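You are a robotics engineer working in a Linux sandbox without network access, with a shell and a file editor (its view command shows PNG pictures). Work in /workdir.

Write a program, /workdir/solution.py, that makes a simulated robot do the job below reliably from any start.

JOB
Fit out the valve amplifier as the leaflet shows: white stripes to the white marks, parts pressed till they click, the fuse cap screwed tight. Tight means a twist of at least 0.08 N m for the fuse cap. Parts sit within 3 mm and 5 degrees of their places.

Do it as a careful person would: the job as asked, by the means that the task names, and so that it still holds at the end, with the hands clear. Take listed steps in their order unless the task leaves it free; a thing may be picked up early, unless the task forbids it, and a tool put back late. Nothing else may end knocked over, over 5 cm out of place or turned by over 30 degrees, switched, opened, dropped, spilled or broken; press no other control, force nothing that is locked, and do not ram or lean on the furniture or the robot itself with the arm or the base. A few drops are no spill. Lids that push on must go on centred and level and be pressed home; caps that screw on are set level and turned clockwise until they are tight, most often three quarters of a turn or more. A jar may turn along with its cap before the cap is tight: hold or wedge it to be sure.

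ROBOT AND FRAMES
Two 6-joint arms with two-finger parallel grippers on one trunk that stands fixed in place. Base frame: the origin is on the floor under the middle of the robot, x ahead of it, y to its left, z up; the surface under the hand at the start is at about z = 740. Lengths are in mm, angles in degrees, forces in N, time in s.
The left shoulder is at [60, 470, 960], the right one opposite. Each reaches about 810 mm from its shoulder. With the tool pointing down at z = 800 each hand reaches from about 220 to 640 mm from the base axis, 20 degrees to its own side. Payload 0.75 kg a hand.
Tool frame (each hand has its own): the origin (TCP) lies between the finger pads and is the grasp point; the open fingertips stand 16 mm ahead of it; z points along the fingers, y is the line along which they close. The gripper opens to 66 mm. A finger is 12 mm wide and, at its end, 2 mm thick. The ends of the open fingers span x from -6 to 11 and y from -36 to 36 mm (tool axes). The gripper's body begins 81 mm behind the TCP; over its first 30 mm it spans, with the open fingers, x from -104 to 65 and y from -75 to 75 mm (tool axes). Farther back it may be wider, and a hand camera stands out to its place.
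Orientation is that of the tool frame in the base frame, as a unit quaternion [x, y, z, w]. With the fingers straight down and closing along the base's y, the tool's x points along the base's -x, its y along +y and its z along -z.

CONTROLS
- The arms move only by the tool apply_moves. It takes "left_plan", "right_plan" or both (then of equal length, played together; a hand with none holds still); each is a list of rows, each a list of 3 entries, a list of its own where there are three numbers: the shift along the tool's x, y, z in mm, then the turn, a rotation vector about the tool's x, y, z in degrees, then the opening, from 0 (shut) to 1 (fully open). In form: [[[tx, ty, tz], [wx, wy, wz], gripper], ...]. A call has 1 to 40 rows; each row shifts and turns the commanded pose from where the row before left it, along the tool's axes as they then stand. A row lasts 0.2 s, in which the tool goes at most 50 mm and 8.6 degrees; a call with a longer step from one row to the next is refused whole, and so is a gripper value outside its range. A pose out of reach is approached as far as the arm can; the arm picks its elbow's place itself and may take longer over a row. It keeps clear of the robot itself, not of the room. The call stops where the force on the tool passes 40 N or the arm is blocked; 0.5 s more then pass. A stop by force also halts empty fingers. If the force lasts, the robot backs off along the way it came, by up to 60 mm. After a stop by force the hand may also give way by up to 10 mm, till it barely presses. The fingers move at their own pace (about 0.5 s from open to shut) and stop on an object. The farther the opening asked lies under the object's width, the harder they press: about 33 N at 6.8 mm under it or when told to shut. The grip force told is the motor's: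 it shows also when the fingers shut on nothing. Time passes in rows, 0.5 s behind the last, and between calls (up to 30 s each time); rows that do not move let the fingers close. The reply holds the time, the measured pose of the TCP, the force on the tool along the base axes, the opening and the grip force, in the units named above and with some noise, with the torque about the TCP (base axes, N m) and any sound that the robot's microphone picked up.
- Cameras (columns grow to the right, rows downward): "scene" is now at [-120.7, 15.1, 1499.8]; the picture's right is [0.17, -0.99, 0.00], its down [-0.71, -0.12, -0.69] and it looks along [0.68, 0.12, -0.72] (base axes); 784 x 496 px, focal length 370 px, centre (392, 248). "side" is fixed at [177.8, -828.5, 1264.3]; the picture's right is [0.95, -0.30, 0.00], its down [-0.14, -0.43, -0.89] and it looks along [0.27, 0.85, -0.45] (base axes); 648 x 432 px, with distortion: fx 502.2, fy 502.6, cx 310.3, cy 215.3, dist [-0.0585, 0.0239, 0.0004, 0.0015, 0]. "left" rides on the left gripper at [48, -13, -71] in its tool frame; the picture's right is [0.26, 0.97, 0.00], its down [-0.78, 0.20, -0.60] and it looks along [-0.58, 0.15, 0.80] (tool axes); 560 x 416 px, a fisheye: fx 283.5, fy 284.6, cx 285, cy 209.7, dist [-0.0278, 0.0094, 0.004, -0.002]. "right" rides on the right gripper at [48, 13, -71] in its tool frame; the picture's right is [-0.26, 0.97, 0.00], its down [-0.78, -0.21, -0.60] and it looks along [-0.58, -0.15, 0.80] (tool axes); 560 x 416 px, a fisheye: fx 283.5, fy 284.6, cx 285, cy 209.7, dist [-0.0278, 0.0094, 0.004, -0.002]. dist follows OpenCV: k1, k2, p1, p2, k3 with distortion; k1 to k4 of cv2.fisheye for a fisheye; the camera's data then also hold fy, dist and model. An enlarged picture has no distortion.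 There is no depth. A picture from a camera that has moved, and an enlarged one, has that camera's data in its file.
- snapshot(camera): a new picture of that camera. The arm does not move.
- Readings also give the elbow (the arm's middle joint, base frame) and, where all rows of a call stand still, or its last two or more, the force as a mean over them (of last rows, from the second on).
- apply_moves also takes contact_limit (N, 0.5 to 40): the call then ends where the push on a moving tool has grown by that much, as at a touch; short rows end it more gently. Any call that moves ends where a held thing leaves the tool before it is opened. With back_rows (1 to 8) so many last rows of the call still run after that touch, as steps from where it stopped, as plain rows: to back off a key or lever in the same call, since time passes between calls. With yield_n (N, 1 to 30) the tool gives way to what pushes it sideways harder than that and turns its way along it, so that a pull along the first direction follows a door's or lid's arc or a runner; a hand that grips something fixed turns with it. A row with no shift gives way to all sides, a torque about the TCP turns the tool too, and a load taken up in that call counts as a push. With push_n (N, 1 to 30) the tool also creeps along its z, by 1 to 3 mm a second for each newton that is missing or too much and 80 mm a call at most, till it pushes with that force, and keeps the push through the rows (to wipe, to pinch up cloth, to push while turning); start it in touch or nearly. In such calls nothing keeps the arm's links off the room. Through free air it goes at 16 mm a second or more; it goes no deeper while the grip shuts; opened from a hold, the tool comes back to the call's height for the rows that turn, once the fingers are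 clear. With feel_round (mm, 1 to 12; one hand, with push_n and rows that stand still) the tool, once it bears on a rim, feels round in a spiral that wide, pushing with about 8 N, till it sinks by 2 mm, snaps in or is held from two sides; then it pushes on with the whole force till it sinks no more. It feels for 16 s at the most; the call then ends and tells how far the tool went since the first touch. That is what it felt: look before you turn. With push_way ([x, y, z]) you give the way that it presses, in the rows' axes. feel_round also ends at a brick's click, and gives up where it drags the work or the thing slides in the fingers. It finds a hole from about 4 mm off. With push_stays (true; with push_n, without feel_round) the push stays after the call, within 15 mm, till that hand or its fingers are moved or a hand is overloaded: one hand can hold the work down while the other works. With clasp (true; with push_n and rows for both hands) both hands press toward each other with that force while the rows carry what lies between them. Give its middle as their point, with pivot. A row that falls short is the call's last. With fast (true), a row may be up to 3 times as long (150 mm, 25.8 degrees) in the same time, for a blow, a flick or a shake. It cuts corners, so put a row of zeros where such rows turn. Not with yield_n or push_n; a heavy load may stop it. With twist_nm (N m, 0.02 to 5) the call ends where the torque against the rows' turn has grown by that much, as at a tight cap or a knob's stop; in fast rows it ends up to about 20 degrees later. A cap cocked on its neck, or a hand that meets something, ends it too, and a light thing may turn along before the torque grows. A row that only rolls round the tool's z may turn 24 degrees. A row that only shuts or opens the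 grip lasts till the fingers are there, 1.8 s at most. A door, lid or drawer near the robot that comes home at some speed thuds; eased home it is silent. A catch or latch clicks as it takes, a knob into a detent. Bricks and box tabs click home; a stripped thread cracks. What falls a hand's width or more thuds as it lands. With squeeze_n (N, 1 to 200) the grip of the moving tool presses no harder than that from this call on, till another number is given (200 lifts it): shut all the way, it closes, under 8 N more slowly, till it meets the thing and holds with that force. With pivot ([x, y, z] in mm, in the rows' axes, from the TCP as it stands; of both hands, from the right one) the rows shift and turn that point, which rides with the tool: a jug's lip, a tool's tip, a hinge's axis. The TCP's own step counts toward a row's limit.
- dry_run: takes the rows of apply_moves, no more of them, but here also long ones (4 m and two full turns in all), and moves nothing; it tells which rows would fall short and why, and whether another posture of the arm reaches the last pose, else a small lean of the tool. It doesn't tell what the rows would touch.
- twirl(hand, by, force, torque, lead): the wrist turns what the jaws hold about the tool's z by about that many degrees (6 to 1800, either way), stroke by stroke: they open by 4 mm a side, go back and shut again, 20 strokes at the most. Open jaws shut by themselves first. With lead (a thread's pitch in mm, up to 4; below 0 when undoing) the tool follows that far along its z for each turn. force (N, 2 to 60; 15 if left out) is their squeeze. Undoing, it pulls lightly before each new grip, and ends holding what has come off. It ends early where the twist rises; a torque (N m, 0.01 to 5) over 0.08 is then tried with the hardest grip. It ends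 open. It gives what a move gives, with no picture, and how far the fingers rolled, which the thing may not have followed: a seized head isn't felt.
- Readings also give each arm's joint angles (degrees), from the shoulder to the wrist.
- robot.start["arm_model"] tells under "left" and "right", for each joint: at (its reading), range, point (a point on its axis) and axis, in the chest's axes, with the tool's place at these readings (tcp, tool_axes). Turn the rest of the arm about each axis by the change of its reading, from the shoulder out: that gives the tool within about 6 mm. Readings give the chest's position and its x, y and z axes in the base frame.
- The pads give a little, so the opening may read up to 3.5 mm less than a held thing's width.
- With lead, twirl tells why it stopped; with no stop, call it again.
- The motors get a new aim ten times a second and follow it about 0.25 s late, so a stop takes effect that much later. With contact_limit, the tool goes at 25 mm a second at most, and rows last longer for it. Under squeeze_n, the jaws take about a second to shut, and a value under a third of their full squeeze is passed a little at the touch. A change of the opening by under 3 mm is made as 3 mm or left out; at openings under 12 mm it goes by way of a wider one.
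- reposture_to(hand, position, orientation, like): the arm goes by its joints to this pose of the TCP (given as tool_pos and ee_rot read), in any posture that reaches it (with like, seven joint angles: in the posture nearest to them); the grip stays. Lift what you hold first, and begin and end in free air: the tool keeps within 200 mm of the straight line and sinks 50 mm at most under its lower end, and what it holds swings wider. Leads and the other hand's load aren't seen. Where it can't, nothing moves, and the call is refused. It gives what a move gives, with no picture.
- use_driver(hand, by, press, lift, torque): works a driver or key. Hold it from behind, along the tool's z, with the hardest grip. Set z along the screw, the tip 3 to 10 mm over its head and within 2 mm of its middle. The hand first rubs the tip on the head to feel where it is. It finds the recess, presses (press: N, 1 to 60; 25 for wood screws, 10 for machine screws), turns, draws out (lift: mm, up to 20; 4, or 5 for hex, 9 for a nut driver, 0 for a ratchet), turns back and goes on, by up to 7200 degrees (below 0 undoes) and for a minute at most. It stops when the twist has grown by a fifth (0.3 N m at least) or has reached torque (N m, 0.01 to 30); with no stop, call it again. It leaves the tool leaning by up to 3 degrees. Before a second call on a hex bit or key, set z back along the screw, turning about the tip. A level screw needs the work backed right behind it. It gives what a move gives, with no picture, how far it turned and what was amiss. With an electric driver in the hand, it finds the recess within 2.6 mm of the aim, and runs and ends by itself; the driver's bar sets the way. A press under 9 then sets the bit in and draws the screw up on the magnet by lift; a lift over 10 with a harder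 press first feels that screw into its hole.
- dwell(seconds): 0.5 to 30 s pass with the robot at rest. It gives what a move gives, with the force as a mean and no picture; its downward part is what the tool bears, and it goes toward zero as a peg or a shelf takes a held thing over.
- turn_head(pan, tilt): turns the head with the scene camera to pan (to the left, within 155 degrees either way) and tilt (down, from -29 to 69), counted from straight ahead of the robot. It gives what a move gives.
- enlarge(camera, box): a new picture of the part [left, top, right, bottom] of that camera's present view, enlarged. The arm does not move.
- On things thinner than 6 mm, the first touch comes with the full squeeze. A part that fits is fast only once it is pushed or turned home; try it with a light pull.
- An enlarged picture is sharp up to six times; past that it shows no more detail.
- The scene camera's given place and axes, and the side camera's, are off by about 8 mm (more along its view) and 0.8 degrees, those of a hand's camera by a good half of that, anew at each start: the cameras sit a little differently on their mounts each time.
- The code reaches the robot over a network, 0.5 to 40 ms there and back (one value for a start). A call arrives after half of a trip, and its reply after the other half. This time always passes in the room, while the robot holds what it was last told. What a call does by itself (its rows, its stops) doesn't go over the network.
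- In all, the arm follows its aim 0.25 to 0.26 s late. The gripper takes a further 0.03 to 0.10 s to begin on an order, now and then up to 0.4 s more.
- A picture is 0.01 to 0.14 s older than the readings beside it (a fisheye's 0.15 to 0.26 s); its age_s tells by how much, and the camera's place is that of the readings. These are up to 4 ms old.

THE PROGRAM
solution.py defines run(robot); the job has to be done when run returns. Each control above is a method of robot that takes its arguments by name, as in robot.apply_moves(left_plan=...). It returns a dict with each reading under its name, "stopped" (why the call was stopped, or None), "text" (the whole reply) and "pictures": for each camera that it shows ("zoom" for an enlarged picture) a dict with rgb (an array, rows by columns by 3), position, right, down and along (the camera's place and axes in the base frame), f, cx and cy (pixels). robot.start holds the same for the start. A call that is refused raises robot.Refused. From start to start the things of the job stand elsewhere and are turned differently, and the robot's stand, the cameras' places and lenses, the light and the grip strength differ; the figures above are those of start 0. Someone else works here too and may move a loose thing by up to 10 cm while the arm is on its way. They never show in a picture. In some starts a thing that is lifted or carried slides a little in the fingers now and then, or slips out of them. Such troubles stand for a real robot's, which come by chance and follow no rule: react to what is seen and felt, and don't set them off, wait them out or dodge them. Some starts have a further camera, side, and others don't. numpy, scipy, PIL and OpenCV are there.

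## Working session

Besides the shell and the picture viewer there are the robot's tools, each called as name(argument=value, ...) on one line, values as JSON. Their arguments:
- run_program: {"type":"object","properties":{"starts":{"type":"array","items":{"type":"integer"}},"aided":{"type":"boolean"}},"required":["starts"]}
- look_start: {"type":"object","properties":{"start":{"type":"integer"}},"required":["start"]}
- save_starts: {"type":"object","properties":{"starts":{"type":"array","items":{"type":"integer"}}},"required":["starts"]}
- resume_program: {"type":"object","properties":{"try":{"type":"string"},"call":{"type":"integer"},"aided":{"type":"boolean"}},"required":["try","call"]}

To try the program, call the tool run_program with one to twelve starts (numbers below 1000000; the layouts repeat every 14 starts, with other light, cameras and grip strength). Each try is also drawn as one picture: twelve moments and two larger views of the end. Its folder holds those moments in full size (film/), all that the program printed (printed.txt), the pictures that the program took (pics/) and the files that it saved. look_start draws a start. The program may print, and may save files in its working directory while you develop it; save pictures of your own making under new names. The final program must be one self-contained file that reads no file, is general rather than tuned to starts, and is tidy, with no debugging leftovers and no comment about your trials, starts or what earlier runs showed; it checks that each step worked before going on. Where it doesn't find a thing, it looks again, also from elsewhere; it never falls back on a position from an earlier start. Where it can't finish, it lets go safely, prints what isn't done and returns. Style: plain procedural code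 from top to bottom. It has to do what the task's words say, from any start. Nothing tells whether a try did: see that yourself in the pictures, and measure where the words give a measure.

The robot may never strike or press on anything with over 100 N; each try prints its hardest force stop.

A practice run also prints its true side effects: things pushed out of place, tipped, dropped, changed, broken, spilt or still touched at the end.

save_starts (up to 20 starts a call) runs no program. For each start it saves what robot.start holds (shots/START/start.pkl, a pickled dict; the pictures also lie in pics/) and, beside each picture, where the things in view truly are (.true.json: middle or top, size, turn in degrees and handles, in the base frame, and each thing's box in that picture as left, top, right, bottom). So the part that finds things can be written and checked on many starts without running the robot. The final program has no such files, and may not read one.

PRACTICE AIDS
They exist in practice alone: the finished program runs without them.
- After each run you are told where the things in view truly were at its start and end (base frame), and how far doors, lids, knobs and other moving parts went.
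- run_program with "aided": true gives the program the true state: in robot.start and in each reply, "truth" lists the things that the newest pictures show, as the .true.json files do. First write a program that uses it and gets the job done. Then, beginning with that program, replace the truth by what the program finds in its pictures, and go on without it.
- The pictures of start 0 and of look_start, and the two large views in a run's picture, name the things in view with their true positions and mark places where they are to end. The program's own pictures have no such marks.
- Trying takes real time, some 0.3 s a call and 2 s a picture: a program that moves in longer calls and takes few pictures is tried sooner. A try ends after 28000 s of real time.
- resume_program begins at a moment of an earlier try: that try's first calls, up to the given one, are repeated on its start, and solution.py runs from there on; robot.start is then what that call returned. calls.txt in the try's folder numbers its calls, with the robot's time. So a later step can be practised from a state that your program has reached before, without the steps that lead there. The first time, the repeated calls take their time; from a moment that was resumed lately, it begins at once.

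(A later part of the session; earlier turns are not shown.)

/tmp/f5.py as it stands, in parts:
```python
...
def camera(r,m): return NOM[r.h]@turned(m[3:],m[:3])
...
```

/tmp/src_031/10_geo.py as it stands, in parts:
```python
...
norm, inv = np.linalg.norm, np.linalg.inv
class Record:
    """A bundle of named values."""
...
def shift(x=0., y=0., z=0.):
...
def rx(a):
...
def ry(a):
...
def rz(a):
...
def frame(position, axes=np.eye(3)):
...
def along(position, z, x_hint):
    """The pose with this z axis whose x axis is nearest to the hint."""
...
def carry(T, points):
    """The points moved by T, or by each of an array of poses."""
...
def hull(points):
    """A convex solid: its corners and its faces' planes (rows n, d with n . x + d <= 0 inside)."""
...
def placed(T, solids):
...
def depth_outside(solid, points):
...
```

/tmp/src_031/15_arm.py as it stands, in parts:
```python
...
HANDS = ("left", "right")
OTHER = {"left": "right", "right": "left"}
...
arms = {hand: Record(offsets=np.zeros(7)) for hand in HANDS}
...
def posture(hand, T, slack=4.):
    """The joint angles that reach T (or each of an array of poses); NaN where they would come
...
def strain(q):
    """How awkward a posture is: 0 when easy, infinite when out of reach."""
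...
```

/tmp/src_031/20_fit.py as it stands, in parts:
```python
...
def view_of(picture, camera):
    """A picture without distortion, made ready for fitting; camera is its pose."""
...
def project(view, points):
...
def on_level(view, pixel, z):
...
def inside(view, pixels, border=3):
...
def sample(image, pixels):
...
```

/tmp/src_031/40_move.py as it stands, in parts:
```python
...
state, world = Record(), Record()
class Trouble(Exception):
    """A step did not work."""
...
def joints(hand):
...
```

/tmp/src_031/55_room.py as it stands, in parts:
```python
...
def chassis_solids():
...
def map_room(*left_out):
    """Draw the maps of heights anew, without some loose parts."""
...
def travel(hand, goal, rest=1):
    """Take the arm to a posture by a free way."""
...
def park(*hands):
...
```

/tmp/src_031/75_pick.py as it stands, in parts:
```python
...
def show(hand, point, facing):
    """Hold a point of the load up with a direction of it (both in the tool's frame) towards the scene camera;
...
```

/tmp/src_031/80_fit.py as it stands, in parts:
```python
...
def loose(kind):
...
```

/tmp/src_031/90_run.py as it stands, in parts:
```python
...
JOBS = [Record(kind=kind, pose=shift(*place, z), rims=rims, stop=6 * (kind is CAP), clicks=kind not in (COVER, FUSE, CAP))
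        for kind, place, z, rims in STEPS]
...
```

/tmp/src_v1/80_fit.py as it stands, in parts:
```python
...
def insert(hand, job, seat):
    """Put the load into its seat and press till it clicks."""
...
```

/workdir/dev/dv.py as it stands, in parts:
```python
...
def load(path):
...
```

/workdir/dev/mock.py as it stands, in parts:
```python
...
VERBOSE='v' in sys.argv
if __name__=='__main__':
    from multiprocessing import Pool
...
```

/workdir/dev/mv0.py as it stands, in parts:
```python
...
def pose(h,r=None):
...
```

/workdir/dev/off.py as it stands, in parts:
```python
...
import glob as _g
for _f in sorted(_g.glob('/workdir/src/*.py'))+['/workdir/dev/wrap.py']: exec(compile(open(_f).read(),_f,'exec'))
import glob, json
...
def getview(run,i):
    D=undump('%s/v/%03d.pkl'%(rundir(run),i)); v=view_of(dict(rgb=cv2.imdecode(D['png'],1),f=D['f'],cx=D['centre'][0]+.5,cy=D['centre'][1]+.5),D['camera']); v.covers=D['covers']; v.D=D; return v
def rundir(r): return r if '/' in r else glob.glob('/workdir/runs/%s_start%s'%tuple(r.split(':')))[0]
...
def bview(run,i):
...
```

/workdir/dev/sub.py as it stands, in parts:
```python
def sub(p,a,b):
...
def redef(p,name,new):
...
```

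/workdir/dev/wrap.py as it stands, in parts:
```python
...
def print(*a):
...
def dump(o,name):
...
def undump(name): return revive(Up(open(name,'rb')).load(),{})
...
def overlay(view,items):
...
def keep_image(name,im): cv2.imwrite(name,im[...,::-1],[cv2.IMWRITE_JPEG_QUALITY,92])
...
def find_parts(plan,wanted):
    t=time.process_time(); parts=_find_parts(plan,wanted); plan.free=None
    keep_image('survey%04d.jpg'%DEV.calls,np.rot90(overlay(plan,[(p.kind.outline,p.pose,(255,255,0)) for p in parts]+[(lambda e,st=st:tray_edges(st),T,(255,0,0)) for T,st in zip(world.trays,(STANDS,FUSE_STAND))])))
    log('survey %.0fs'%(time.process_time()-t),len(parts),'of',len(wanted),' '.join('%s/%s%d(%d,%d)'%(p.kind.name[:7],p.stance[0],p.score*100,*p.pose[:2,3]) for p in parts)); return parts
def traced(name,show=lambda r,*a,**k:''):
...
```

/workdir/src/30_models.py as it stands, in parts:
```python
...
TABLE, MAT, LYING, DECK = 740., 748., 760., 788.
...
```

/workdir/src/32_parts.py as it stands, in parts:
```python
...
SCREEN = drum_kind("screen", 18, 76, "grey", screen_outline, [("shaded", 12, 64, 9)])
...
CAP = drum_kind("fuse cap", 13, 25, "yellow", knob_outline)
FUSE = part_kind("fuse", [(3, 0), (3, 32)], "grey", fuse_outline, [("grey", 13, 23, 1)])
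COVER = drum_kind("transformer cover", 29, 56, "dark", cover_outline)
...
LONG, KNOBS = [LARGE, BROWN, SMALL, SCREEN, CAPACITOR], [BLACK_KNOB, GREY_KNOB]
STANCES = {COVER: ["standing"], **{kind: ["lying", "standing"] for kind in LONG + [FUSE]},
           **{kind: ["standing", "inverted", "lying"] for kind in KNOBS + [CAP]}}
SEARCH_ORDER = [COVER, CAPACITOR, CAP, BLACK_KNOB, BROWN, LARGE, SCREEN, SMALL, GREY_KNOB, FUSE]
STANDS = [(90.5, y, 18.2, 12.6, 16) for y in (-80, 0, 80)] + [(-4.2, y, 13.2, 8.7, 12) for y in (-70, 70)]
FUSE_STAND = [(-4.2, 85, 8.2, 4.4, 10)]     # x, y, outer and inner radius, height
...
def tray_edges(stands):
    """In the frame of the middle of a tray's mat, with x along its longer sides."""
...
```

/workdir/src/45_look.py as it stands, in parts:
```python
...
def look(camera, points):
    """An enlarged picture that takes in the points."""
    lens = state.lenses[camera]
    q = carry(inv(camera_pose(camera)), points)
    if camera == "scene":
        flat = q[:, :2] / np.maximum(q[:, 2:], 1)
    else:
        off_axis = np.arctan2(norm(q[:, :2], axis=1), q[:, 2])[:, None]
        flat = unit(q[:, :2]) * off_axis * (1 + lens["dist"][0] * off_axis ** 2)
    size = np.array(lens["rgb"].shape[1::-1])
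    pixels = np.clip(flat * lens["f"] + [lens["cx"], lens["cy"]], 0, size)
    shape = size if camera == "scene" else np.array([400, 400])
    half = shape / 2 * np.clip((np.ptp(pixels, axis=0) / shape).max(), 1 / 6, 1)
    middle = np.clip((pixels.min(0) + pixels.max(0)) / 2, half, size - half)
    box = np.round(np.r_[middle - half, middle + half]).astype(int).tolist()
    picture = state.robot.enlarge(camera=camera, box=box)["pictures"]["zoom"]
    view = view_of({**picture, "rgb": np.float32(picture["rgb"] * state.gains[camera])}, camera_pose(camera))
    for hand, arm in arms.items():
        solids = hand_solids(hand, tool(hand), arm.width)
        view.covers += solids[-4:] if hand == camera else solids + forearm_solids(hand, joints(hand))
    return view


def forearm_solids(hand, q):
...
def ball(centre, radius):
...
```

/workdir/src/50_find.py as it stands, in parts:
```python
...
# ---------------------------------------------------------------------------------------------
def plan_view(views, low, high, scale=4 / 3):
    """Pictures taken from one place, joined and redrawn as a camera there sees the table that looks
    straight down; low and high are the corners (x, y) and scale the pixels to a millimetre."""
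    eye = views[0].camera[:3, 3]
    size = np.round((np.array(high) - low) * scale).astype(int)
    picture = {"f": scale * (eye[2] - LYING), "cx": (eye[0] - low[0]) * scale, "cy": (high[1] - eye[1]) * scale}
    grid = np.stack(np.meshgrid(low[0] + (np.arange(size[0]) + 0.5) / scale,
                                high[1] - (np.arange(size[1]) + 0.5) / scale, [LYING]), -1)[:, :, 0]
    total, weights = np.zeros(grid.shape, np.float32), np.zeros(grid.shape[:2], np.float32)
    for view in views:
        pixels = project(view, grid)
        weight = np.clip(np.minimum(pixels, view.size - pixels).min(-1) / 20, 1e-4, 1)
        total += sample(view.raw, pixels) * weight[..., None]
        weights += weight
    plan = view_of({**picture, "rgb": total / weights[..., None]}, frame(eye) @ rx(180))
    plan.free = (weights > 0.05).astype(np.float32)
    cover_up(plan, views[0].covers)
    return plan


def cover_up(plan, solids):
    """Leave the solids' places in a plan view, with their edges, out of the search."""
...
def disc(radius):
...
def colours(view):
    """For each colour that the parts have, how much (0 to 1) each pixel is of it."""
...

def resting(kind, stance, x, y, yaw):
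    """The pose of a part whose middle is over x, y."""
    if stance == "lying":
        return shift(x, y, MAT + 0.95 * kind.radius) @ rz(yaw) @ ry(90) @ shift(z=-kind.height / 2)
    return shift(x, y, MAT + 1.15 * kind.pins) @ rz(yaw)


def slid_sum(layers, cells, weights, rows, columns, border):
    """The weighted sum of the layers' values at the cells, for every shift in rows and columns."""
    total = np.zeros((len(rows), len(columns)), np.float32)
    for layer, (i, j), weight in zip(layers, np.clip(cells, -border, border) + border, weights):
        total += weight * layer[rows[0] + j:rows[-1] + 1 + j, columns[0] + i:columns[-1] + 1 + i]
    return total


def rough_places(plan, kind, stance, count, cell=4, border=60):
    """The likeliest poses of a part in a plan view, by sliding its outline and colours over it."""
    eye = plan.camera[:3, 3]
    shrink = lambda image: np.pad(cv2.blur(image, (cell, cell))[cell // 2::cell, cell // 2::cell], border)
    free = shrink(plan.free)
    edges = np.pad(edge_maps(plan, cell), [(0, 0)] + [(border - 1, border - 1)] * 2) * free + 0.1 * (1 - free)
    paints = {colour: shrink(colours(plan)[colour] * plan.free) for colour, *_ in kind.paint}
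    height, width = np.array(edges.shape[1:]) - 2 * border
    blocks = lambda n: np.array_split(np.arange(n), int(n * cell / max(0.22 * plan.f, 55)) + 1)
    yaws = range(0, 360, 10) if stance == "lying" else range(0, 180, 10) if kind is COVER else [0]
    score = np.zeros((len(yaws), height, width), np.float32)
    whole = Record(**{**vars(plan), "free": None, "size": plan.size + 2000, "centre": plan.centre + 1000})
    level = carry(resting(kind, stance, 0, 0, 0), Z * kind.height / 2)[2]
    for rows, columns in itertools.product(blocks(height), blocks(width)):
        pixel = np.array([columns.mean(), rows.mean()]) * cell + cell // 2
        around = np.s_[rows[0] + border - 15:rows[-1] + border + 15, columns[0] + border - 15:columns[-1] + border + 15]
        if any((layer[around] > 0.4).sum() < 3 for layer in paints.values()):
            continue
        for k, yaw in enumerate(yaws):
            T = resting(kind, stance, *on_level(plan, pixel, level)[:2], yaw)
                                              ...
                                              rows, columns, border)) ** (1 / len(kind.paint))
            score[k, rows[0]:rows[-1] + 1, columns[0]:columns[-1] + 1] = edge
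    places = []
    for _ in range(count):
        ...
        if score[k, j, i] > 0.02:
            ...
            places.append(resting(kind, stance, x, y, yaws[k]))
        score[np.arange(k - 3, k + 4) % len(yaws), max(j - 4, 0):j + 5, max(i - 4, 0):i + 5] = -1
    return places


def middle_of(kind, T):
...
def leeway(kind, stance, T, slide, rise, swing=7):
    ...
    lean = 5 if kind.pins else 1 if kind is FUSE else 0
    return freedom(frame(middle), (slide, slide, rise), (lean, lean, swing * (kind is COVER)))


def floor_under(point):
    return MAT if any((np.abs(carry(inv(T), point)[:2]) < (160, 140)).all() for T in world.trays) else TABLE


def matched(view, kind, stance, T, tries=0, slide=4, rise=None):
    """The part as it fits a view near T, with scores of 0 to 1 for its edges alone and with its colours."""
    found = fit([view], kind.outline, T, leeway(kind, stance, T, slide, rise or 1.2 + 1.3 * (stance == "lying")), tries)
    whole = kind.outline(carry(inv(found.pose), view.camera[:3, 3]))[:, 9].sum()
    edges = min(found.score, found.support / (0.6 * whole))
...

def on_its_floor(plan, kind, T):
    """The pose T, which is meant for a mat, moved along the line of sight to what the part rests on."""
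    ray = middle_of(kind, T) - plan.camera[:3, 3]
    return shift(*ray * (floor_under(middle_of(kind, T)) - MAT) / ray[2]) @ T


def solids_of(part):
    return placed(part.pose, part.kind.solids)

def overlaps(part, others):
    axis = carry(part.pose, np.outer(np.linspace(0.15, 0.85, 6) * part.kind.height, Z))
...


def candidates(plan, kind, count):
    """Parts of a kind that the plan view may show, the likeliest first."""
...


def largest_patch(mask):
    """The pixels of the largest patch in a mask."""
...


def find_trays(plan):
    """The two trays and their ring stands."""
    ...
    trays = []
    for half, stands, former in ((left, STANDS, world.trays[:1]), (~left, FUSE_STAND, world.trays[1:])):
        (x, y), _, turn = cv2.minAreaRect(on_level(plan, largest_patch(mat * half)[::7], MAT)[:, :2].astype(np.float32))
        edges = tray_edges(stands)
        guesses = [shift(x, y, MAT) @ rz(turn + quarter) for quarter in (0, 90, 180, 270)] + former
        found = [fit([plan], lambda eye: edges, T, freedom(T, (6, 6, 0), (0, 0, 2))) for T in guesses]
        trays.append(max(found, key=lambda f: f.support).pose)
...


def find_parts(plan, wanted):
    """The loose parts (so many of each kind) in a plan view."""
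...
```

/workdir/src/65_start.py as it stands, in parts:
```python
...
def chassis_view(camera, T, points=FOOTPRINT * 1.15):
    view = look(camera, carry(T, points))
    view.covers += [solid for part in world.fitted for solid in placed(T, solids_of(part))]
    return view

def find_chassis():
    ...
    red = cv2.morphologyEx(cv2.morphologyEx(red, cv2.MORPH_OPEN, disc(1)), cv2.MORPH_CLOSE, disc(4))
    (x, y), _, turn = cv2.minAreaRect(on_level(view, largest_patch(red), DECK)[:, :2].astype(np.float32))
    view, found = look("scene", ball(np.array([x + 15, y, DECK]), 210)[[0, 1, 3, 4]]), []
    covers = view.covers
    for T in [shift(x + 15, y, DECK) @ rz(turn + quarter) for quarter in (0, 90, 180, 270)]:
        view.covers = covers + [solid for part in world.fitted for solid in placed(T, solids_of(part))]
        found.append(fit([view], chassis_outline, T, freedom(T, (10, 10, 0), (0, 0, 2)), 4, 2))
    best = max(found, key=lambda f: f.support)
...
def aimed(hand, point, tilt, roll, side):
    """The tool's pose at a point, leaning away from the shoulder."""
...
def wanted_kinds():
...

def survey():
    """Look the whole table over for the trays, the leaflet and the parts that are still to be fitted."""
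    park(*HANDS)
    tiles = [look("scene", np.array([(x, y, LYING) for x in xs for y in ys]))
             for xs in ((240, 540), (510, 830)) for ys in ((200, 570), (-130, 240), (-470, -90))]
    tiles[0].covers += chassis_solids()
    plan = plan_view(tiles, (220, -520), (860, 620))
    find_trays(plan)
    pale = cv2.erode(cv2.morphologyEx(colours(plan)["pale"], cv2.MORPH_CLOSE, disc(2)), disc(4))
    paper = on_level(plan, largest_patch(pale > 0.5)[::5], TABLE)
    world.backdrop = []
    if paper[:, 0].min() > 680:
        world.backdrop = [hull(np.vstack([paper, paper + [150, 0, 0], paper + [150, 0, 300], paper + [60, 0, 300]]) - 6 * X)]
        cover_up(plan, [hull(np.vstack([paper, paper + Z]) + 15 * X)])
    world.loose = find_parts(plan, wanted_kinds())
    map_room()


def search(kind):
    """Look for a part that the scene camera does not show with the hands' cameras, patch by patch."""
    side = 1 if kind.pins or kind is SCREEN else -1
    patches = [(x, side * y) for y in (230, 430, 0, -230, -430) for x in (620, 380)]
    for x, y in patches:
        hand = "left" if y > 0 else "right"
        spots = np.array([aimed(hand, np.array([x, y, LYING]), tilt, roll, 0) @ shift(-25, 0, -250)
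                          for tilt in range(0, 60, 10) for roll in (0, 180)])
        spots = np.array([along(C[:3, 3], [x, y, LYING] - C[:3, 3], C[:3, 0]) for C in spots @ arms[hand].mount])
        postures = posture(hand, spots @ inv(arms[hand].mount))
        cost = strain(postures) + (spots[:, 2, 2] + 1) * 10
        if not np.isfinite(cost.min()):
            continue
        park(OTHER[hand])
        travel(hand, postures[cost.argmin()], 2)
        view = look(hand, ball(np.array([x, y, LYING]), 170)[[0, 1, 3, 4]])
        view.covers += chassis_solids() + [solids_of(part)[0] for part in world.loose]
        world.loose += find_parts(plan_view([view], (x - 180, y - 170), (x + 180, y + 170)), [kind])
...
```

View /workdir/view/a.png

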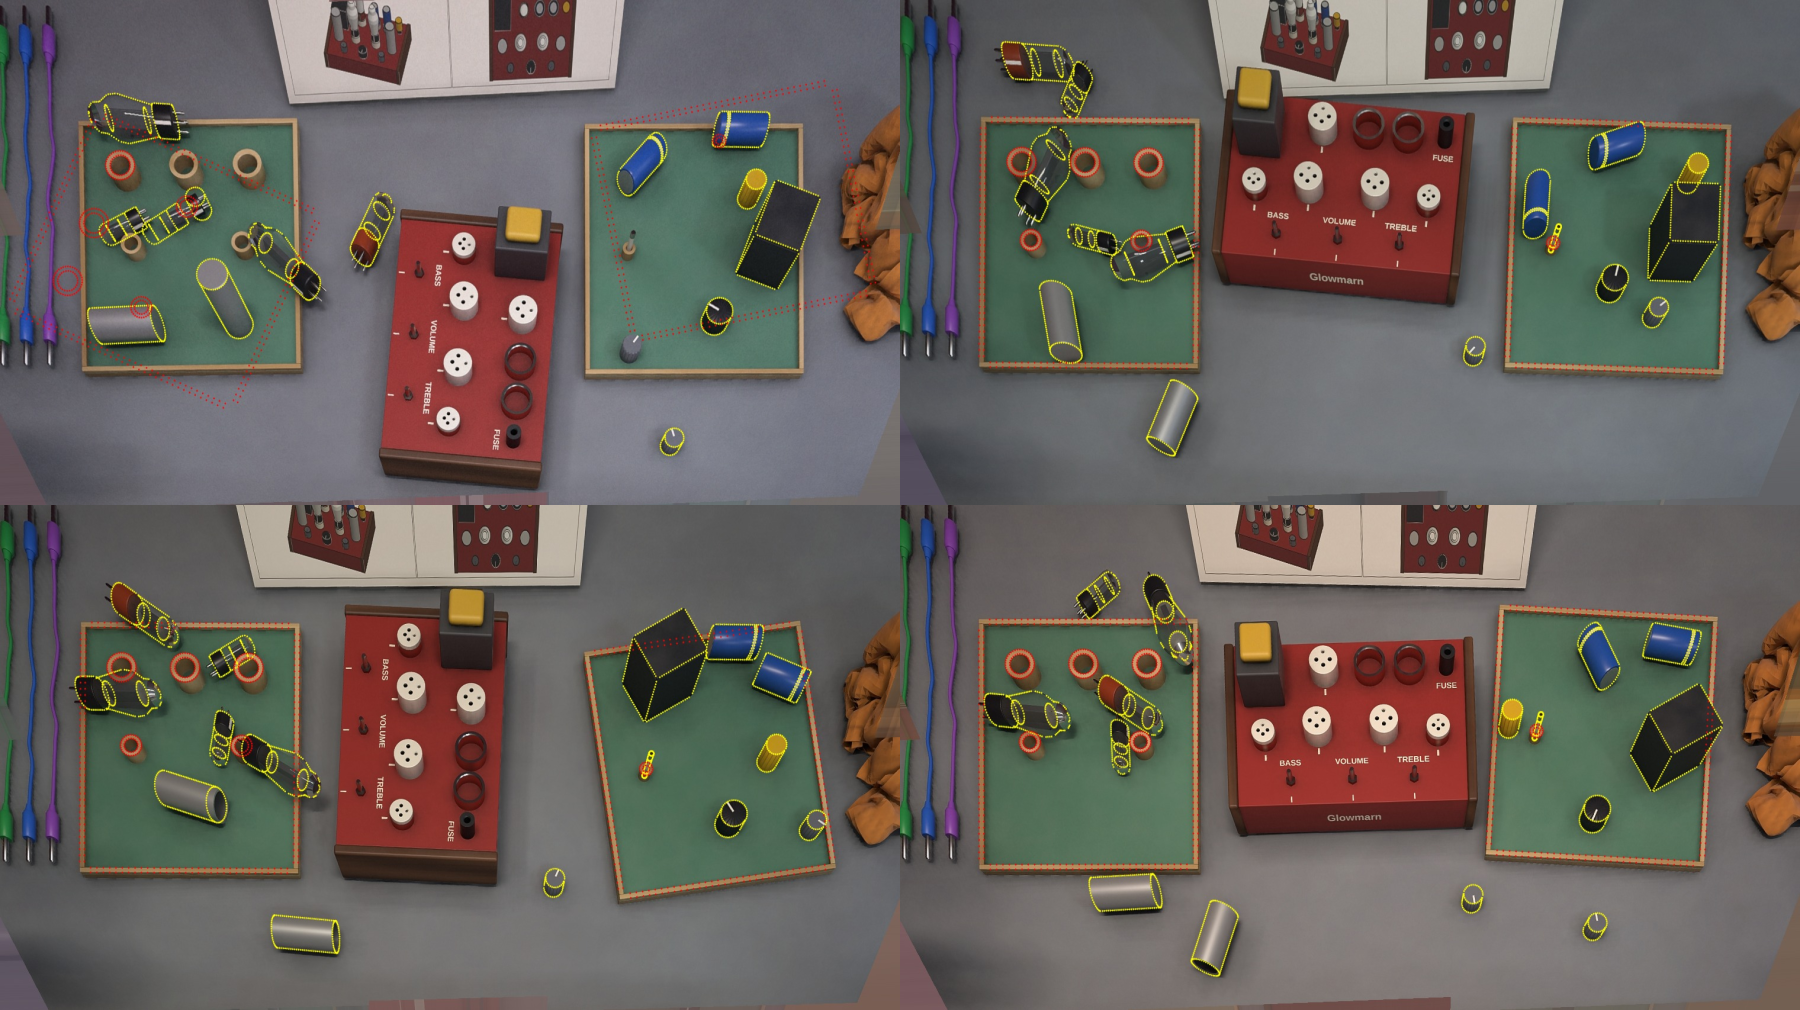

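```bash
cd /workdir; cat > /tmp/ed2.py <<'EOF'
import sys; sys.path.insert(0,'/workdir/dev')
from sub import *
F='src/50_find.py'
redef(F,'plan_view','''
def plan_view(views, low, high, parts=(), scale=4 / 3):
    """Pictures taken from one place, joined and redrawn as a camera there sees the table that looks straight down;
    low and high are the corners (x, y) and scale the pixels to a millimetre. Known things are covered up."""
    eye = views[0].camera[:3, 3]
    size = np.round((np.array(high) - low) * scale).astype(int)
    picture = {"f": scale * (eye[2] - LYING), "cx": (eye[0] - low[0]) * scale, "cy": (high[1] - eye[1]) * scale}
    grid = np.stack(np.meshgrid(low[0] + (np.arange(size[0]) + 0.5) / scale,
                                high[1] - (np.arange(size[1]) + 0.5) / scale, [LYING]), -1)[:, :, 0]
    total, weights = np.zeros(grid.shape, np.float32), np.zeros(grid.shape[:2], np.float32)
    for view in views:
        pixels = project(view, grid)
        weight = np.clip(np.minimum(pixels, view.size - pixels).min(-1) / 20, 1e-4, 1)
        total += sample(view.raw, pixels) * weight[..., None]
        weights += weight
    plan = view_of({**picture, "rgb": total / weights[..., None]}, frame(eye) @ rx(180))
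    body, *features = chassis_solids()
    plan.free, plan.covers = (weights > 0.05).astype(np.float32), [body]
    cover_up(plan, views[0].robot + features + bodies(parts))
    return plan
''')
redef(F,'resting','''
def resting(kind, stance, x, y, yaw):
    """The pose of a part on a mat whose middle is over x, y."""
    if stance == "lying":
        return shift(x, y, MAT + 0.95 * kind.radius) @ rz(yaw) @ ry(90) @ shift(z=-kind.height / 2)
    T = shift(x, y, MAT + 1.15 * kind.pins) @ rz(yaw)
    return flipped(kind, T) if stance == "inverted" else T


def flipped(kind, T):
    return T @ shift(z=kind.height) @ ry(180)


def yaws_of(kind, stance):
    """The turns about the vertical in which a part at rest looks different."""
    if stance == "lying" or kind is COVER:
        return range(0, 180 if kind in (COVER, SCREEN, FUSE) else 360, 10)
    return range(0, 360, 20) if kind in KNOBS and stance == "standing" else [0]
''')
sub(F,'''    yaws = range(0, 360, 10) if stance == "lying" else range(0, 180, 10) if kind is COVER else [0]
''','''    yaws = yaws_of(kind, stance)
''')
sub(F,'''    whole = Record(**{**vars(plan), "free": None, "size": plan.size + 2000, "centre": plan.centre + 1000})''',
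'''    whole = Record(**{**vars(plan), "free": None, "covers": [], "size": plan.size + 2000, "centre": plan.centre + 1000})''')
sub(F,'''        score[np.arange(k - 3, k + 4) % len(yaws), max(j - 4, 0):j + 5, max(i - 4, 0):i + 5] = -1''',
'''        alike = np.arange(k - 3, k + 4) % len(yaws) if kind in LONG + [COVER] else slice(None)
        score[alike, max(j - 4, 0):j + 5, max(i - 4, 0):i + 5] = -1''')
sub(F,'''(lean, lean, swing * (kind is COVER)))''','''(lean, lean, swing * (len(yaws_of(kind, stance)) > 1)))''')
redef(F,'floor_under','''
def floor_under(point):
    return MAT if any((np.abs(carry(inv(T), point)[:2]) < (160, 140)).all() for T in world.trays) else TABLE


def on_deck(kind, T):
    return (np.abs(carry(inv(world.chassis), middle_of(kind, T))[:2]) < (148, 98)).all()
''')
redef(F,'on_its_floor','''
def on_its_floor(plan, kind, T):
    """The pose T, which is meant for a mat, moved along the line of sight to what the part rests on."""
    ray = middle_of(kind, T) - plan.camera[:3, 3]
    high, low = (shift(*ray * (floor - MAT) / ray[2]) @ T for floor in (DECK, floor_under(middle_of(kind, T))))
    return high if on_deck(kind, high) else low
''')
redef(F,'overlaps','''
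def bodies(parts):
    return [solids_of(part)[0] for part in parts]


def overlaps(part, solids):
    axis = carry(part.pose, np.outer(np.linspace(0.15, 0.85, 6) * part.kind.height, Z))
    return any(depth_outside(solid, axis).min() < 0.3 * part.kind.radius for solid in solids)


def in_stand(part):
    stands = world.stands[part.kind is FUSE]
    return part.stance == "standing" and norm(stands[:, :2] - part.pose[:2, 3], axis=1).min() < 4 + part.kind.radius
''')
redef(F,'candidates','''
def candidates(plan, kind, stances, count, taken):
    """Parts of a kind that the plan view may show, clear of some solids, the likeliest first."""
    found = []
    for stance in stances:
        places = [on_its_floor(plan, kind, T) for T in rough_places(plan, kind, stance, count)]
        if stance == "standing" and kind.pins:
            places = [T for T in places if in_stand(Record(kind=kind, stance=stance, pose=T))]
        quick = sorted([(matched(plan, kind, stance, T), T) for T in places], key=lambda pair: -pair[0].score)
        found += [part for part, _ in quick]
        found += [matched(plan, kind, stance, T, 4) for part, T in quick[:count // 2] if part.score > 0.1]
    taken = taken + chassis_solids() + bodies(other for other in world.refuted if other.kind is kind)
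    return sorted((part for part in found if part.score > 0.2 and not overlaps(part, taken)), key=lambda part: -part.score)
''')
redef(F,'largest_patch','''
def patches(mask):
    """The pixels of a mask's largest patches, the largest first."""
    _, labels, sizes, _ = cv2.connectedComponentsWithStats(mask.astype(np.uint8))
    return [np.argwhere(labels == 1 + i)[:, ::-1] for i in np.argsort(-sizes[1:, 4])[:6]]
''')
sub(F,'''    for half, stands, former in ((left, STANDS, world.trays[:1]), (~left, FUSE_STAND, world.trays[1:])):
        (x, y), _, turn = cv2.minAreaRect(on_level(plan, largest_patch(mat * half)[::7], MAT)[:, :2].astype(np.float32))
        edges = tray_edges(stands)
        guesses = [shift(x, y, MAT) @ rz(turn + quarter) for quarter in (0, 90, 180, 270)] + former
''','''    for half, stands, guesses in ((left, STANDS, world.trays[:1]), (~left, FUSE_STAND, world.trays[1:])):
        guesses += [T for patch in patches(mat * half)[:1] for T in squared(on_level(plan, patch[::7], MAT))]
        if not guesses:
            raise Trouble("a tray is not in view")
        edges = tray_edges(stands)
''')
sub(F,'''def find_trays(plan):''','''def squared(points):
    """The four poses of the level rectangle round some points."""
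    (x, y), _, turn = cv2.minAreaRect(points[:, :2].astype(np.float32))
    return [shift(x, y, points[0, 2]) @ rz(turn + quarter) for quarter in (0, 90, 180, 270)]


def find_trays(plan):''')
redef(F,'find_parts','''
def find_leaflet(plan):
    """The leaflet, which stands at the back of the table."""
    pale = cv2.erode(cv2.morphologyEx(colours(plan)["pale"], cv2.MORPH_CLOSE, disc(2)), disc(4))
    pages = [on_level(plan, patch[::5], TABLE) for patch in patches(pale > 0.5) if len(patch) > 900]
    pages, world.backdrop = [page for page in pages if page[:, 0].min() > 680], []
    if pages:
        paper = np.vstack(pages)
        world.backdrop = [hull(np.vstack([paper + offset for offset in ([-6, 0, 0], [150, 0, 0], [150, 0, 300], [54, 0, 300])]))]
        cover_up(plan, [hull(np.vstack([paper + 15 * X, paper + [150, 0, 1]]))])


def apart(parts, count):
    """The first so many of the parts that don't overlap."""
    kept = []
    for part in parts:
        if len(kept) < count and not overlaps(part, bodies(kept)):
            kept.append(part)
    return kept


def find_parts(plan, wanted, former=()):
    """The loose parts (so many of each kind) in a plan view. Where too few show clearly in their usual stances,
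    the odd stances count too, and so do the parts as they were seen before."""
    parts = []
    for kind in (kind for kind in SEARCH_ORDER if kind in wanted):
        count, (usual, odd) = wanted.count(kind), STANCES[kind]
        found = candidates(plan, kind, usual, 6 + 3 * count, bodies(parts))
        if kind is FUSE:
            fuse = matched(plan, FUSE, "standing", resting(FUSE, "standing", *world.stands[1][0, :2], 0), 0, 1)
            fuse.score += 0.4
            found += [fuse] * (not overlaps(fuse, bodies(world.refuted)))
        if len(apart([part for part in found if part.score > CERTAIN], count)) < count:
            found += candidates(plan, kind, odd, 6 + 3 * count, bodies(parts))
            found += [Record(**{**vars(part), "score": min(part.score, 0.33)}) for part in former
                      if part.kind is kind and not overlaps(part, bodies(parts) + chassis_solids()[:1])]
        own = apart(sorted(found, key=lambda part: -part.score), count)
        cover_up(plan, bodies(own))
        parts += own
    return parts
''')
sub(F,'''def plan_view(''','''CERTAIN = 0.45      # a score that chance doesn't give


def plan_view(''')
sub('src/32_parts.py','''STANCES = {COVER: ["standing"], **{kind: ["lying", "standing"] for kind in LONG + [FUSE]},
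           **{kind: ["standing", "inverted", "lying"] for kind in KNOBS + [CAP]}}''',
'''STANCES = {COVER: (["standing"], []), FUSE: ([], ["lying"]), **dict.fromkeys(LONG, (["lying", "standing"], [])),
           **dict.fromkeys(KNOBS + [CAP], (["standing"], ["inverted", "lying"]))}       # the usual ones, the odd ones''')
sub('src/45_look.py','''        view.covers += solids[-4:] if hand == camera else solids + forearm_solids(hand, joints(hand))
''','''        view.covers += solids[-4:] if hand == camera else solids + forearm_solids(hand, joints(hand))
    view.robot = list(view.covers)
''')
S='src/65_start.py'
sub(S,'''    (x, y), _, turn = cv2.minAreaRect(on_level(view, largest_patch(red), DECK)[:, :2].astype(np.float32))
    view, found = look("scene", ball(np.array([x + 15, y, DECK]), 210)[[0, 1, 3, 4]]), []
    covers = view.covers
    for T in [shift(x + 15, y, DECK) @ rz(turn + quarter) for quarter in (0, 90, 180, 270)]:
        view.covers = covers + [solid for part in world.fitted for solid in placed(T, solids_of(part))]
''','''    guesses = [shift(15) @ T for patch in patches(red)[:1] for T in squared(on_level(view, patch, DECK))]
    if not guesses:
        raise Trouble("the chassis is not in view")
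    view, found = look("scene", ball(guesses[0][:3, 3], 210)[[0, 1, 3, 4]]), []
    for T in guesses:
        view.covers = view.robot + placed(T, bodies(world.fitted))
''')
sub(S,'''    view.covers += [solid for part in world.fitted for solid in placed(T, solids_of(part))]
    return view''','''    view.covers += placed(T, bodies(world.fitted))
    return view''')
redef(S,'survey','''
def survey():
    """Look the whole table over for the trays, the leaflet and the parts that are still to be fitted."""
    park(*HANDS)
    tiles = [look("scene", np.array([(x, y, LYING) for x in xs for y in ys]))
             for xs in ((240, 540), (510, 830)) for ys in ((200, 570), (-130, 240), (-470, -90))]
    plan = plan_view(tiles, (220, -520), (860, 620))
    find_trays(plan)
    find_leaflet(plan)
    world.loose = find_parts(plan, wanted_kinds(), world.loose)
    map_room()


def look_down(hand, spot, radius, height):
    """A view from the hand's camera, as steeply from above as it gets, of a patch of the table, or None."""
    eyes = np.array([aimed(hand, spot, tilt, roll, 0) @ shift(-25, 0, -height)
                     for tilt in range(0, 60, 10) for roll in (0, 180)])
    eyes = np.array([along(C[:3, 3], spot - C[:3, 3], C[:3, 0]) for C in eyes @ arms[hand].mount])
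    postures = posture(hand, eyes @ inv(arms[hand].mount))
    cost = strain(postures) + (eyes[:, 2, 2] + 1) * 10 + np.nan_to_num(np.abs(postures - joints(hand)).max(1)) / 200
    if not np.isfinite(cost.min()):
        return None
    park(OTHER[hand])
    travel(hand, postures[cost.argmin()], 2)
    return look(hand, ball(spot, radius)[[0, 1, 3, 4]])
''')
redef(S,'search','''
def search(kind):
    """Look for a part that the scene camera does not show with the hands' cameras, patch by patch."""
    side, found = 1 if kind.pins or kind is SCREEN else -1, []
    spots = [(x, side * y, LYING) for y in (230, 430, 0, -230, -430) for x in (620, 380)]
    for spot in np.array([world.chassis[:3, 3], *spots]):
        view = look_down("left" if spot[1] > 0 else "right", spot, 170, 250)
        if view:
            found += find_parts(plan_view([view], spot[:2] - 175, spot[:2] + 175, world.loose), [kind])
        if any(part.score > CERTAIN for part in found):
            break
    if not found:
        world.refuted = []
        raise Trouble(f"the {kind.name} is not to be seen")
    world.loose.append(max(found, key=lambda part: part.score))
    map_room()
''')
EOF
python /tmp/ed2.py; cat /tmp/st4.py | head -40; grep -n "truly\|true" -i runs/031_start43/printed.txt | head; ls runs/031_start43 | grep -v ck0 | tr '\n' ' '
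```

```text
exec(open('/workdir/dev/off.py').read())
state.reading={'time':0}
for s in (28,31,34,38):
    out=''
    for f in sorted(glob.glob('/workdir/runs/024_start%d/v/*_stripe.pkl'%s)):
        i=int(f[-14:-11]); S=undump(f)
        v=getview('024:%d'%s,i); v.covers=S['covers']; sg=stripe_signs(v,S['kind'],S['T']); t,n=stripe_turn([sg])
        if n or not S['kind'].pins: out+=' %d%s:%.1f(%.2f)'%(i,S['kind'].name[0] if S['kind'].pins else S['kind'].name[0].upper(),wrap(t),np.nanmax(sg))
    print(s,out)
calls.txt film film.png gains.pkl out.txt pics printed.txt solution.py survey0044.jpg survey0093.jpg survey0595.jpg survey0602.jpg v 
```

```bash
cd /workdir; cat > /tmp/ed3.py <<'EOF'
import sys; sys.path.insert(0,'/workdir/dev')
from sub import *
F='src/50_find.py'
redef(F,'candidates','''
def candidates(plan, kind, stances, count):
    """Parts of a kind that the plan view may show."""
    found = []
    for stance in stances:
        places = [on_its_floor(plan, kind, T) for T in rough_places(plan, kind, stance, count)]
        if stance == "standing" and kind.pins:
            places = [T for T in places if near_stand(kind, T)]
        quick = sorted([(matched(plan, kind, stance, T), T) for T in places], key=lambda pair: -pair[0].score)
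        found += [part for part, _ in quick]
        found += [matched(plan, kind, stance, T, 4) for part, T in quick[:count // 2] if part.score > 0.1]
    return found


def likeliest(found, count, others):
    """So many of the candidates that overlap neither each other, nor some other parts, nor the chassis.
    One counts for less where a hand has failed to find its like."""
    taken, kept = chassis_solids() + bodies(others), []
    failures = lambda part: sum(other.kind is part.kind and overlaps(part, bodies([other])) for other in world.refuted)
    found = [Record(**{**vars(part), "score": part.score * 0.55 ** failures(part)}) for part in found]
    for part in sorted(found, key=lambda part: -part.score):
        if len(kept) < count and part.score > 0.2 and not overlaps(part, taken + bodies(kept)):
            kept.append(part)
    return kept
''')
redef(F,'in_stand','''
def near_stand(kind, T):
    return norm(world.stands[kind is FUSE][:, :2] - T[:2, 3], axis=1).min() < 4 + kind.radius
''')
redef(F,'apart','')
redef(F,'find_parts','''
def find_parts(plan, wanted, former=()):
    """The loose parts (so many of each kind) in a plan view. Where too few show clearly in their usual stances,
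    the odd stances count too, and so do the parts as they were seen before."""
    parts = []
    for kind in (kind for kind in SEARCH_ORDER if kind in wanted):
        count, (usual, odd) = wanted.count(kind), STANCES[kind]
        found = candidates(plan, kind, usual, 6 + 3 * count)
        if kind is FUSE:        # it hardly shows, but its stand does
            found = [matched(plan, FUSE, "standing", resting(FUSE, "standing", *world.stands[1][0, :2], 0), 0, 1)]
            found[0].score += 0.4 * bool(inside(plan, project(plan, found[0].pose[:3, 3])))
        if sum(part.score > CERTAIN for part in likeliest(found, count, parts)) < count:
            found += candidates(plan, kind, odd, 6 + 3 * count)
            found += [Record(**{**vars(part), "score": min(part.score, 0.33)}) for part in former if part.kind is kind]
        own = likeliest(found, count, parts)
        cover_up(plan, bodies(own))
        parts += own
    return parts
''')
sub('src/32_parts.py','FUSE: ([], ["lying"])','FUSE: ([], ["lying", "standing"])')
EOF
python /tmp/ed3.py
cat > /tmp/s1.py <<'EOF'
exec(open('/workdir/dev/off.py').read())
def surveys(run):
    ids=[i for i in range(18,400) if os.path.exists('%s/v/%03d.pkl'%(rundir(run),i))]
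    f=rundir(run)+'/by.pkl'
    if not os.path.exists(f): pickle.dump({i:undump('%s/v/%03d.pkl'%(rundir(run),i))['by'] for i in ids},open(f,'wb'))
    by=pickle.load(open(f,'rb')); s=[i for i in sorted(by) if by[i] in('<listcomp>','survey')]
    return s[::6]
def plan_of(run,i):
    tiles=[bview(run,k) for k in range(i,i+6)]; D=tiles[0].D
    for t in tiles: t.robot=list(t.covers)
    world.chassis=D['chassis']; world.fitted=[next(j for j in JOBS if j.kind is f.kind and np.allclose(j.pose,f.pose)) for f in D['fitted']]
    for h in HANDS: arms[h].load=D['loads'][h]
    plan=plan_view(tiles,(220,-520),(860,620)); find_trays(plan); find_leaflet(plan); return plan
def short(parts): return ' '.join('%s/%s%d(%d,%d)'%(p.kind.name[:5],p.stance[0],p.score*100,*middle_of(p.kind,p.pose)[:2]) for p in parts)
def drawn(plan,parts):
    fr=plan.free; plan.free=None
    im=np.rot90(overlay(plan,[(p.kind.outline,p.pose,(255,255,0)) for p in parts]+[(lambda e,st=st:tray_edges(st),T,(255,0,0)) for T,st in zip(world.trays,(STANDS,FUSE_STAND))])); plan.free=fr; return np.ascontiguousarray(im)
if __name__=='__main__':
  for run in sys.argv[1:]:
    world.trays=[]; world.refuted=[]; world.loose=[]
    for i in surveys(run)[:5]:
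        t=time.process_time(); plan=plan_of(run,i); w=wanted_kinds(); parts=find_parts(plan,w)
        print(run,i,'%ds'%(time.process_time()-t),len(parts),'of',len(w),'leaf',len(world.backdrop),short(parts),flush=True)
        keep_image('/tmp/sv_%s_%03d.jpg'%(run.replace(':','_'),i),drawn(plan,parts))
EOF
export OMP_NUM_THREADS=1 OPENBLAS_NUM_THREADS=1
(python /tmp/s1.py 031:43 031:46 031:47 031:49 > /tmp/o1.txt 2>&1 &) ; python /tmp/s1.py 031:50 031:53 031:54 > /tmp/o2.txt 2>&1; sleep 45; cat /tmp/o1.txt /tmp/o2.txt
```

```text
031:43 18 20s 15 of 15 leaf 1 trans/s81(550,-363) capac/l85(599,-185) capac/l62(672,-286) fuse /s83(640,-384) black/s80(503,-283) brown/l52(788,446) large/l53(633,430) large/l40(528,299) scree/l64(448,414) scree/l62(331,275) small/l64(755,402) small/l51(558,378) grey /s81(466,-338) grey /s76(422,-109) fuse/s83(553,-208)
031:43 26 19s 15 of 15 leaf 1 trans/s84(551,-364) capac/l85(598,-185) capac/l63(672,-286) fuse /s83(640,-384) black/s80(503,-283) brown/l49(788,446) large/l53(633,430) large/l41(528,299) scree/l63(448,414) scree/l61(331,276) small/l65(755,402) small/l50(558,378) grey /s81(466,-338) grey /s75(364,-162) fuse/s81(553,-208)
031:43 163 9s 5 of 5 leaf 1 black/s79(503,-282) large/l53(633,431) large/l53(544,-326) grey /s80(466,-337) grey /s75(364,-162)
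031:43 170 8s 5 of 5 leaf 1 black/s78(503,-282) large/l54(633,431) large/l53(543,-326) grey /s80(466,-337) grey /s75(364,-162)
031:46 18 17s 15 of 15 leaf 1 trans/s85(547,-356) capac/l85(694,-317) capac/l66(649,-192) fuse /s85(619,-332) black/s73(461,-289) brown/l66(578,147) large/l55(524,259) large/l50(700,447) scree/l66(446,457) scree/s49(458,322) small/l56(573,466) small/l46(588,390) grey /s77(419,-179) grey /s75(306,-234) fuse/s80(547,-177)
031:46 25 16s 15 of 15 leaf 1 trans/s85(547,-356) capac/l84(694,-317) capac/l66(649,-192) fuse /s84(619,-332) black/s73(461,-289) brown/l56(578,147) large/l55(524,259) large/l51(700,447) scree/l67(446,457) scree/s49(458,322) small/l55(573,467) small/l46(588,390) grey /s78(419,-179) grey /s74(306,-234) fuse/s79(547,-177)
031:46 32 16s 15 of 15 leaf 1 trans/s85(547,-356) capac/l83(694,-317) capac/l65(649,-192) fuse /s85(619,-332) black/s73(461,-289) brown/l59(578,147) large/l55(524,259) large/l50(701,447) scree/l66(446,457) scree/s48(458,322) small/l56(573,466) small/l44(588,390) grey /s77(419,-179) grey /s75(306,-234) fuse/s80(547,-177)
031:46 40 17s 15 of 15 leaf 1 trans/s89(559,-251) capac/l82(691,-317) capac/l65(646,-194) fuse /s84(619,-332) black/s74(461,-289) brown/l59(578,147) large/l55(524,259) large/l47(700,447) scree/l66(446,457) scree/s50(458,322) small/l55(573,466) small/l44(588,390) grey /s78(419,-179) grey /s75(306,-234) fuse/s81(547,-177)
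031:46 71 16s 14 of 14 leaf 1 capac/l84(691,-317) capac/l67(646,-194) fuse /s84(619,-332) black/s73(461,-289) brown/l60(578,147) large/l55(524,259) large/l48(700,447) scree/l67(446,457) scree/s48(458,322) small/l55(573,467) small/l44(588,390) grey /s78(419,-179) grey /s75(306,-234) fuse/s80(547,-177)
031:47 18 19s 15 of 15 leaf 1 trans/s78(553,-334) capac/l87(598,-229) capac/l43(663,-380) fuse /s83(609,-165) black/s71(476,-289) brown/l48(650,431) large/l46(588,396) large/l22(457,599) scree/l57(453,389) scree/l57(334,282) small/l63(535,297) small/l56(765,433) grey /s80(374,-171) grey /s77(479,-357) fuse/s82(552,-179)
031:47 25 18s 14 of 15 leaf 1 trans/s80(554,-335) capac/l87(598,-229) capac/l44(663,-380) fuse /s84(609,-165) black/s71(476,-289) brown/l48(650,431) large/l48(588,396) scree/l59(334,282) scree/l57(453,389) small/l64(535,297) small/l56(765,433) grey /s80(374,-172) grey /s77(479,-357) fuse/s83(552,-179)
031:47 96 14s 9 of 9 leaf 1 black/s71(476,-290) brown/l47(651,431) large/l51(588,396) large/l25(729,410) scree/l59(334,282) scree/l56(453,389) small/l30(536,-463) grey /s80(374,-171) grey /s77(479,-357)
031:47 130 10s 6 of 7 leaf 1 black/s71(476,-290) large/l52(589,397) scree/l76(419,305) scree/l61(334,282) grey /s80(374,-171) grey /s77(479,-357)
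031:50 18 18s 14 of 15 leaf 1 trans/s87(634,-262) capac/l73(525,-417) fuse /s86(534,-311) black/s72(458,-305) brown/l56(583,309) large/l68(701,233) large/l60(689,421) scree/l61(357,454) scree/l58(328,275) small/l60(531,304) small/l56(528,265) grey /s79(351,-363) grey /s77(335,-144) fuse/s82(567,-244)
031:50 26 18s 14 of 15 leaf 1 trans/s88(633,-262) capac/l73(525,-417) fuse /s86(534,-311) black/s72(458,-305) brown/l57(583,309) large/l69(701,233) large/l62(689,421) scree/l61(328,275) scree/l55(357,453) small/l60(530,304) small/l56(528,265) grey /s80(339,-175) grey /s79(351,-363) fuse/s82(568,-244)
031:50 93 15s 10 of 10 leaf 1 black/s73(458,-305) brown/l56(580,311) large/l64(689,421) large/l44(693,245) scree/l61(357,454) scree/l61(328,275) small/l54(491,-236) small/l52(529,304) grey /s80(339,-175) grey /s79(351,-363)
031:50 100 14s 10 of 10 leaf 1 black/s73(458,-305) brown/l57(580,311) large/l60(689,421) large/l43(692,243) scree/l61(357,454) scree/l61(328,275) small/l53(491,-236) small/l52(529,304) grey /s80(339,-175) grey /s79(351,-363)
031:53 18 17s 15 of 15 leaf 1 trans/s88(548,-354) capac/l88(681,-356) capac/l65(665,-264) fuse /s85(589,-153) black/s60(470,-261) brown/l54(602,324) large/l69(701,274) large/l52(588,450) scree/l74(370,334) scree/l56(311,222) small/l61(759,372) small/l56(552,341) grey /s81(367,-106) grey /s81(331,-264) fuse/s84(575,-186)
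031:53 27 16s 15 of 15 leaf 1 trans/s89(549,-354) capac/l87(681,-356) capac/l70(670,-265) fuse /s84(588,-153) black/s60(470,-261) brown/l53(602,324) large/l68(701,274) large/l52(588,450) scree/l74(370,334) scree/l72(463,331) small/l61(759,372) small/l56(552,341) grey /s81(331,-264) grey /s80(289,-145) fuse/s83(575,-186)
031:53 93 13s 10 of 10 leaf 1 black/s60(470,-260) brown/l53(603,323) large/l63(701,269) large/l52(588,450) scree/l74(370,334) scree/l74(463,331) small/l62(759,372) small/l60(511,289) grey /s82(331,-264) grey /s81(289,-145)
031:53 179 8s 5 of 5 leaf 1 black/s60(470,-260) large/l61(701,269) large/l48(467,348) grey /s82(331,-264) grey /s81(289,-145)
031:53 231 3s 1 of 1 leaf 1 grey /s81(331,-264)
031:54 18 19s 15 of 15 leaf 1 trans/s76(580,-357) capac/l84(707,-189) capac/l74(628,-185) fuse /s84(629,-294) black/s71(456,-285) brown/l58(603,360) large/l57(701,370) large/l55(519,292) scree/l81(447,448) scree/l55(447,500) small/l69(648,229) small/l62(571,338) grey /s78(465,-367) grey /s76(314,-119) fuse/s76(573,-171)
031:54 25 19s 15 of 15 leaf 1 trans/s78(580,-357) capac/l84(707,-189) capac/l75(628,-185) fuse /s84(631,-295) black/s71(456,-285) brown/l58(602,360) large/l57(701,370) large/l56(519,292) scree/l82(447,448) scree/l54(447,501) small/l66(648,228) small/l62(571,338) grey /s78(314,-120) grey /s77(465,-367) fuse/s77(574,-171)
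031:54 205 3s 1 of 1 leaf 1 grey /s78(314,-120)
031:54 212 3s 2 of 2 leaf 1 grey /s78(314,-120) grey /s75(290,-346)
```

```bash
cd /workdir; python - <<'EOF'
import cv2,numpy as np
ims=[cv2.imread('/tmp/sv_031_%s.jpg'%a) for a in ('47_018','47_096','50_018','53_179')]
ims=[cv2.resize(i,(1000,int(1000*i.shape[0]/i.shape[1])),interpolation=cv2.INTER_AREA) for i in ims]
cv2.imwrite('view/a.png',np.vstack([np.hstack(ims[:2]),np.hstack(ims[2:])]))
EOF
```

```text
(no output)
```

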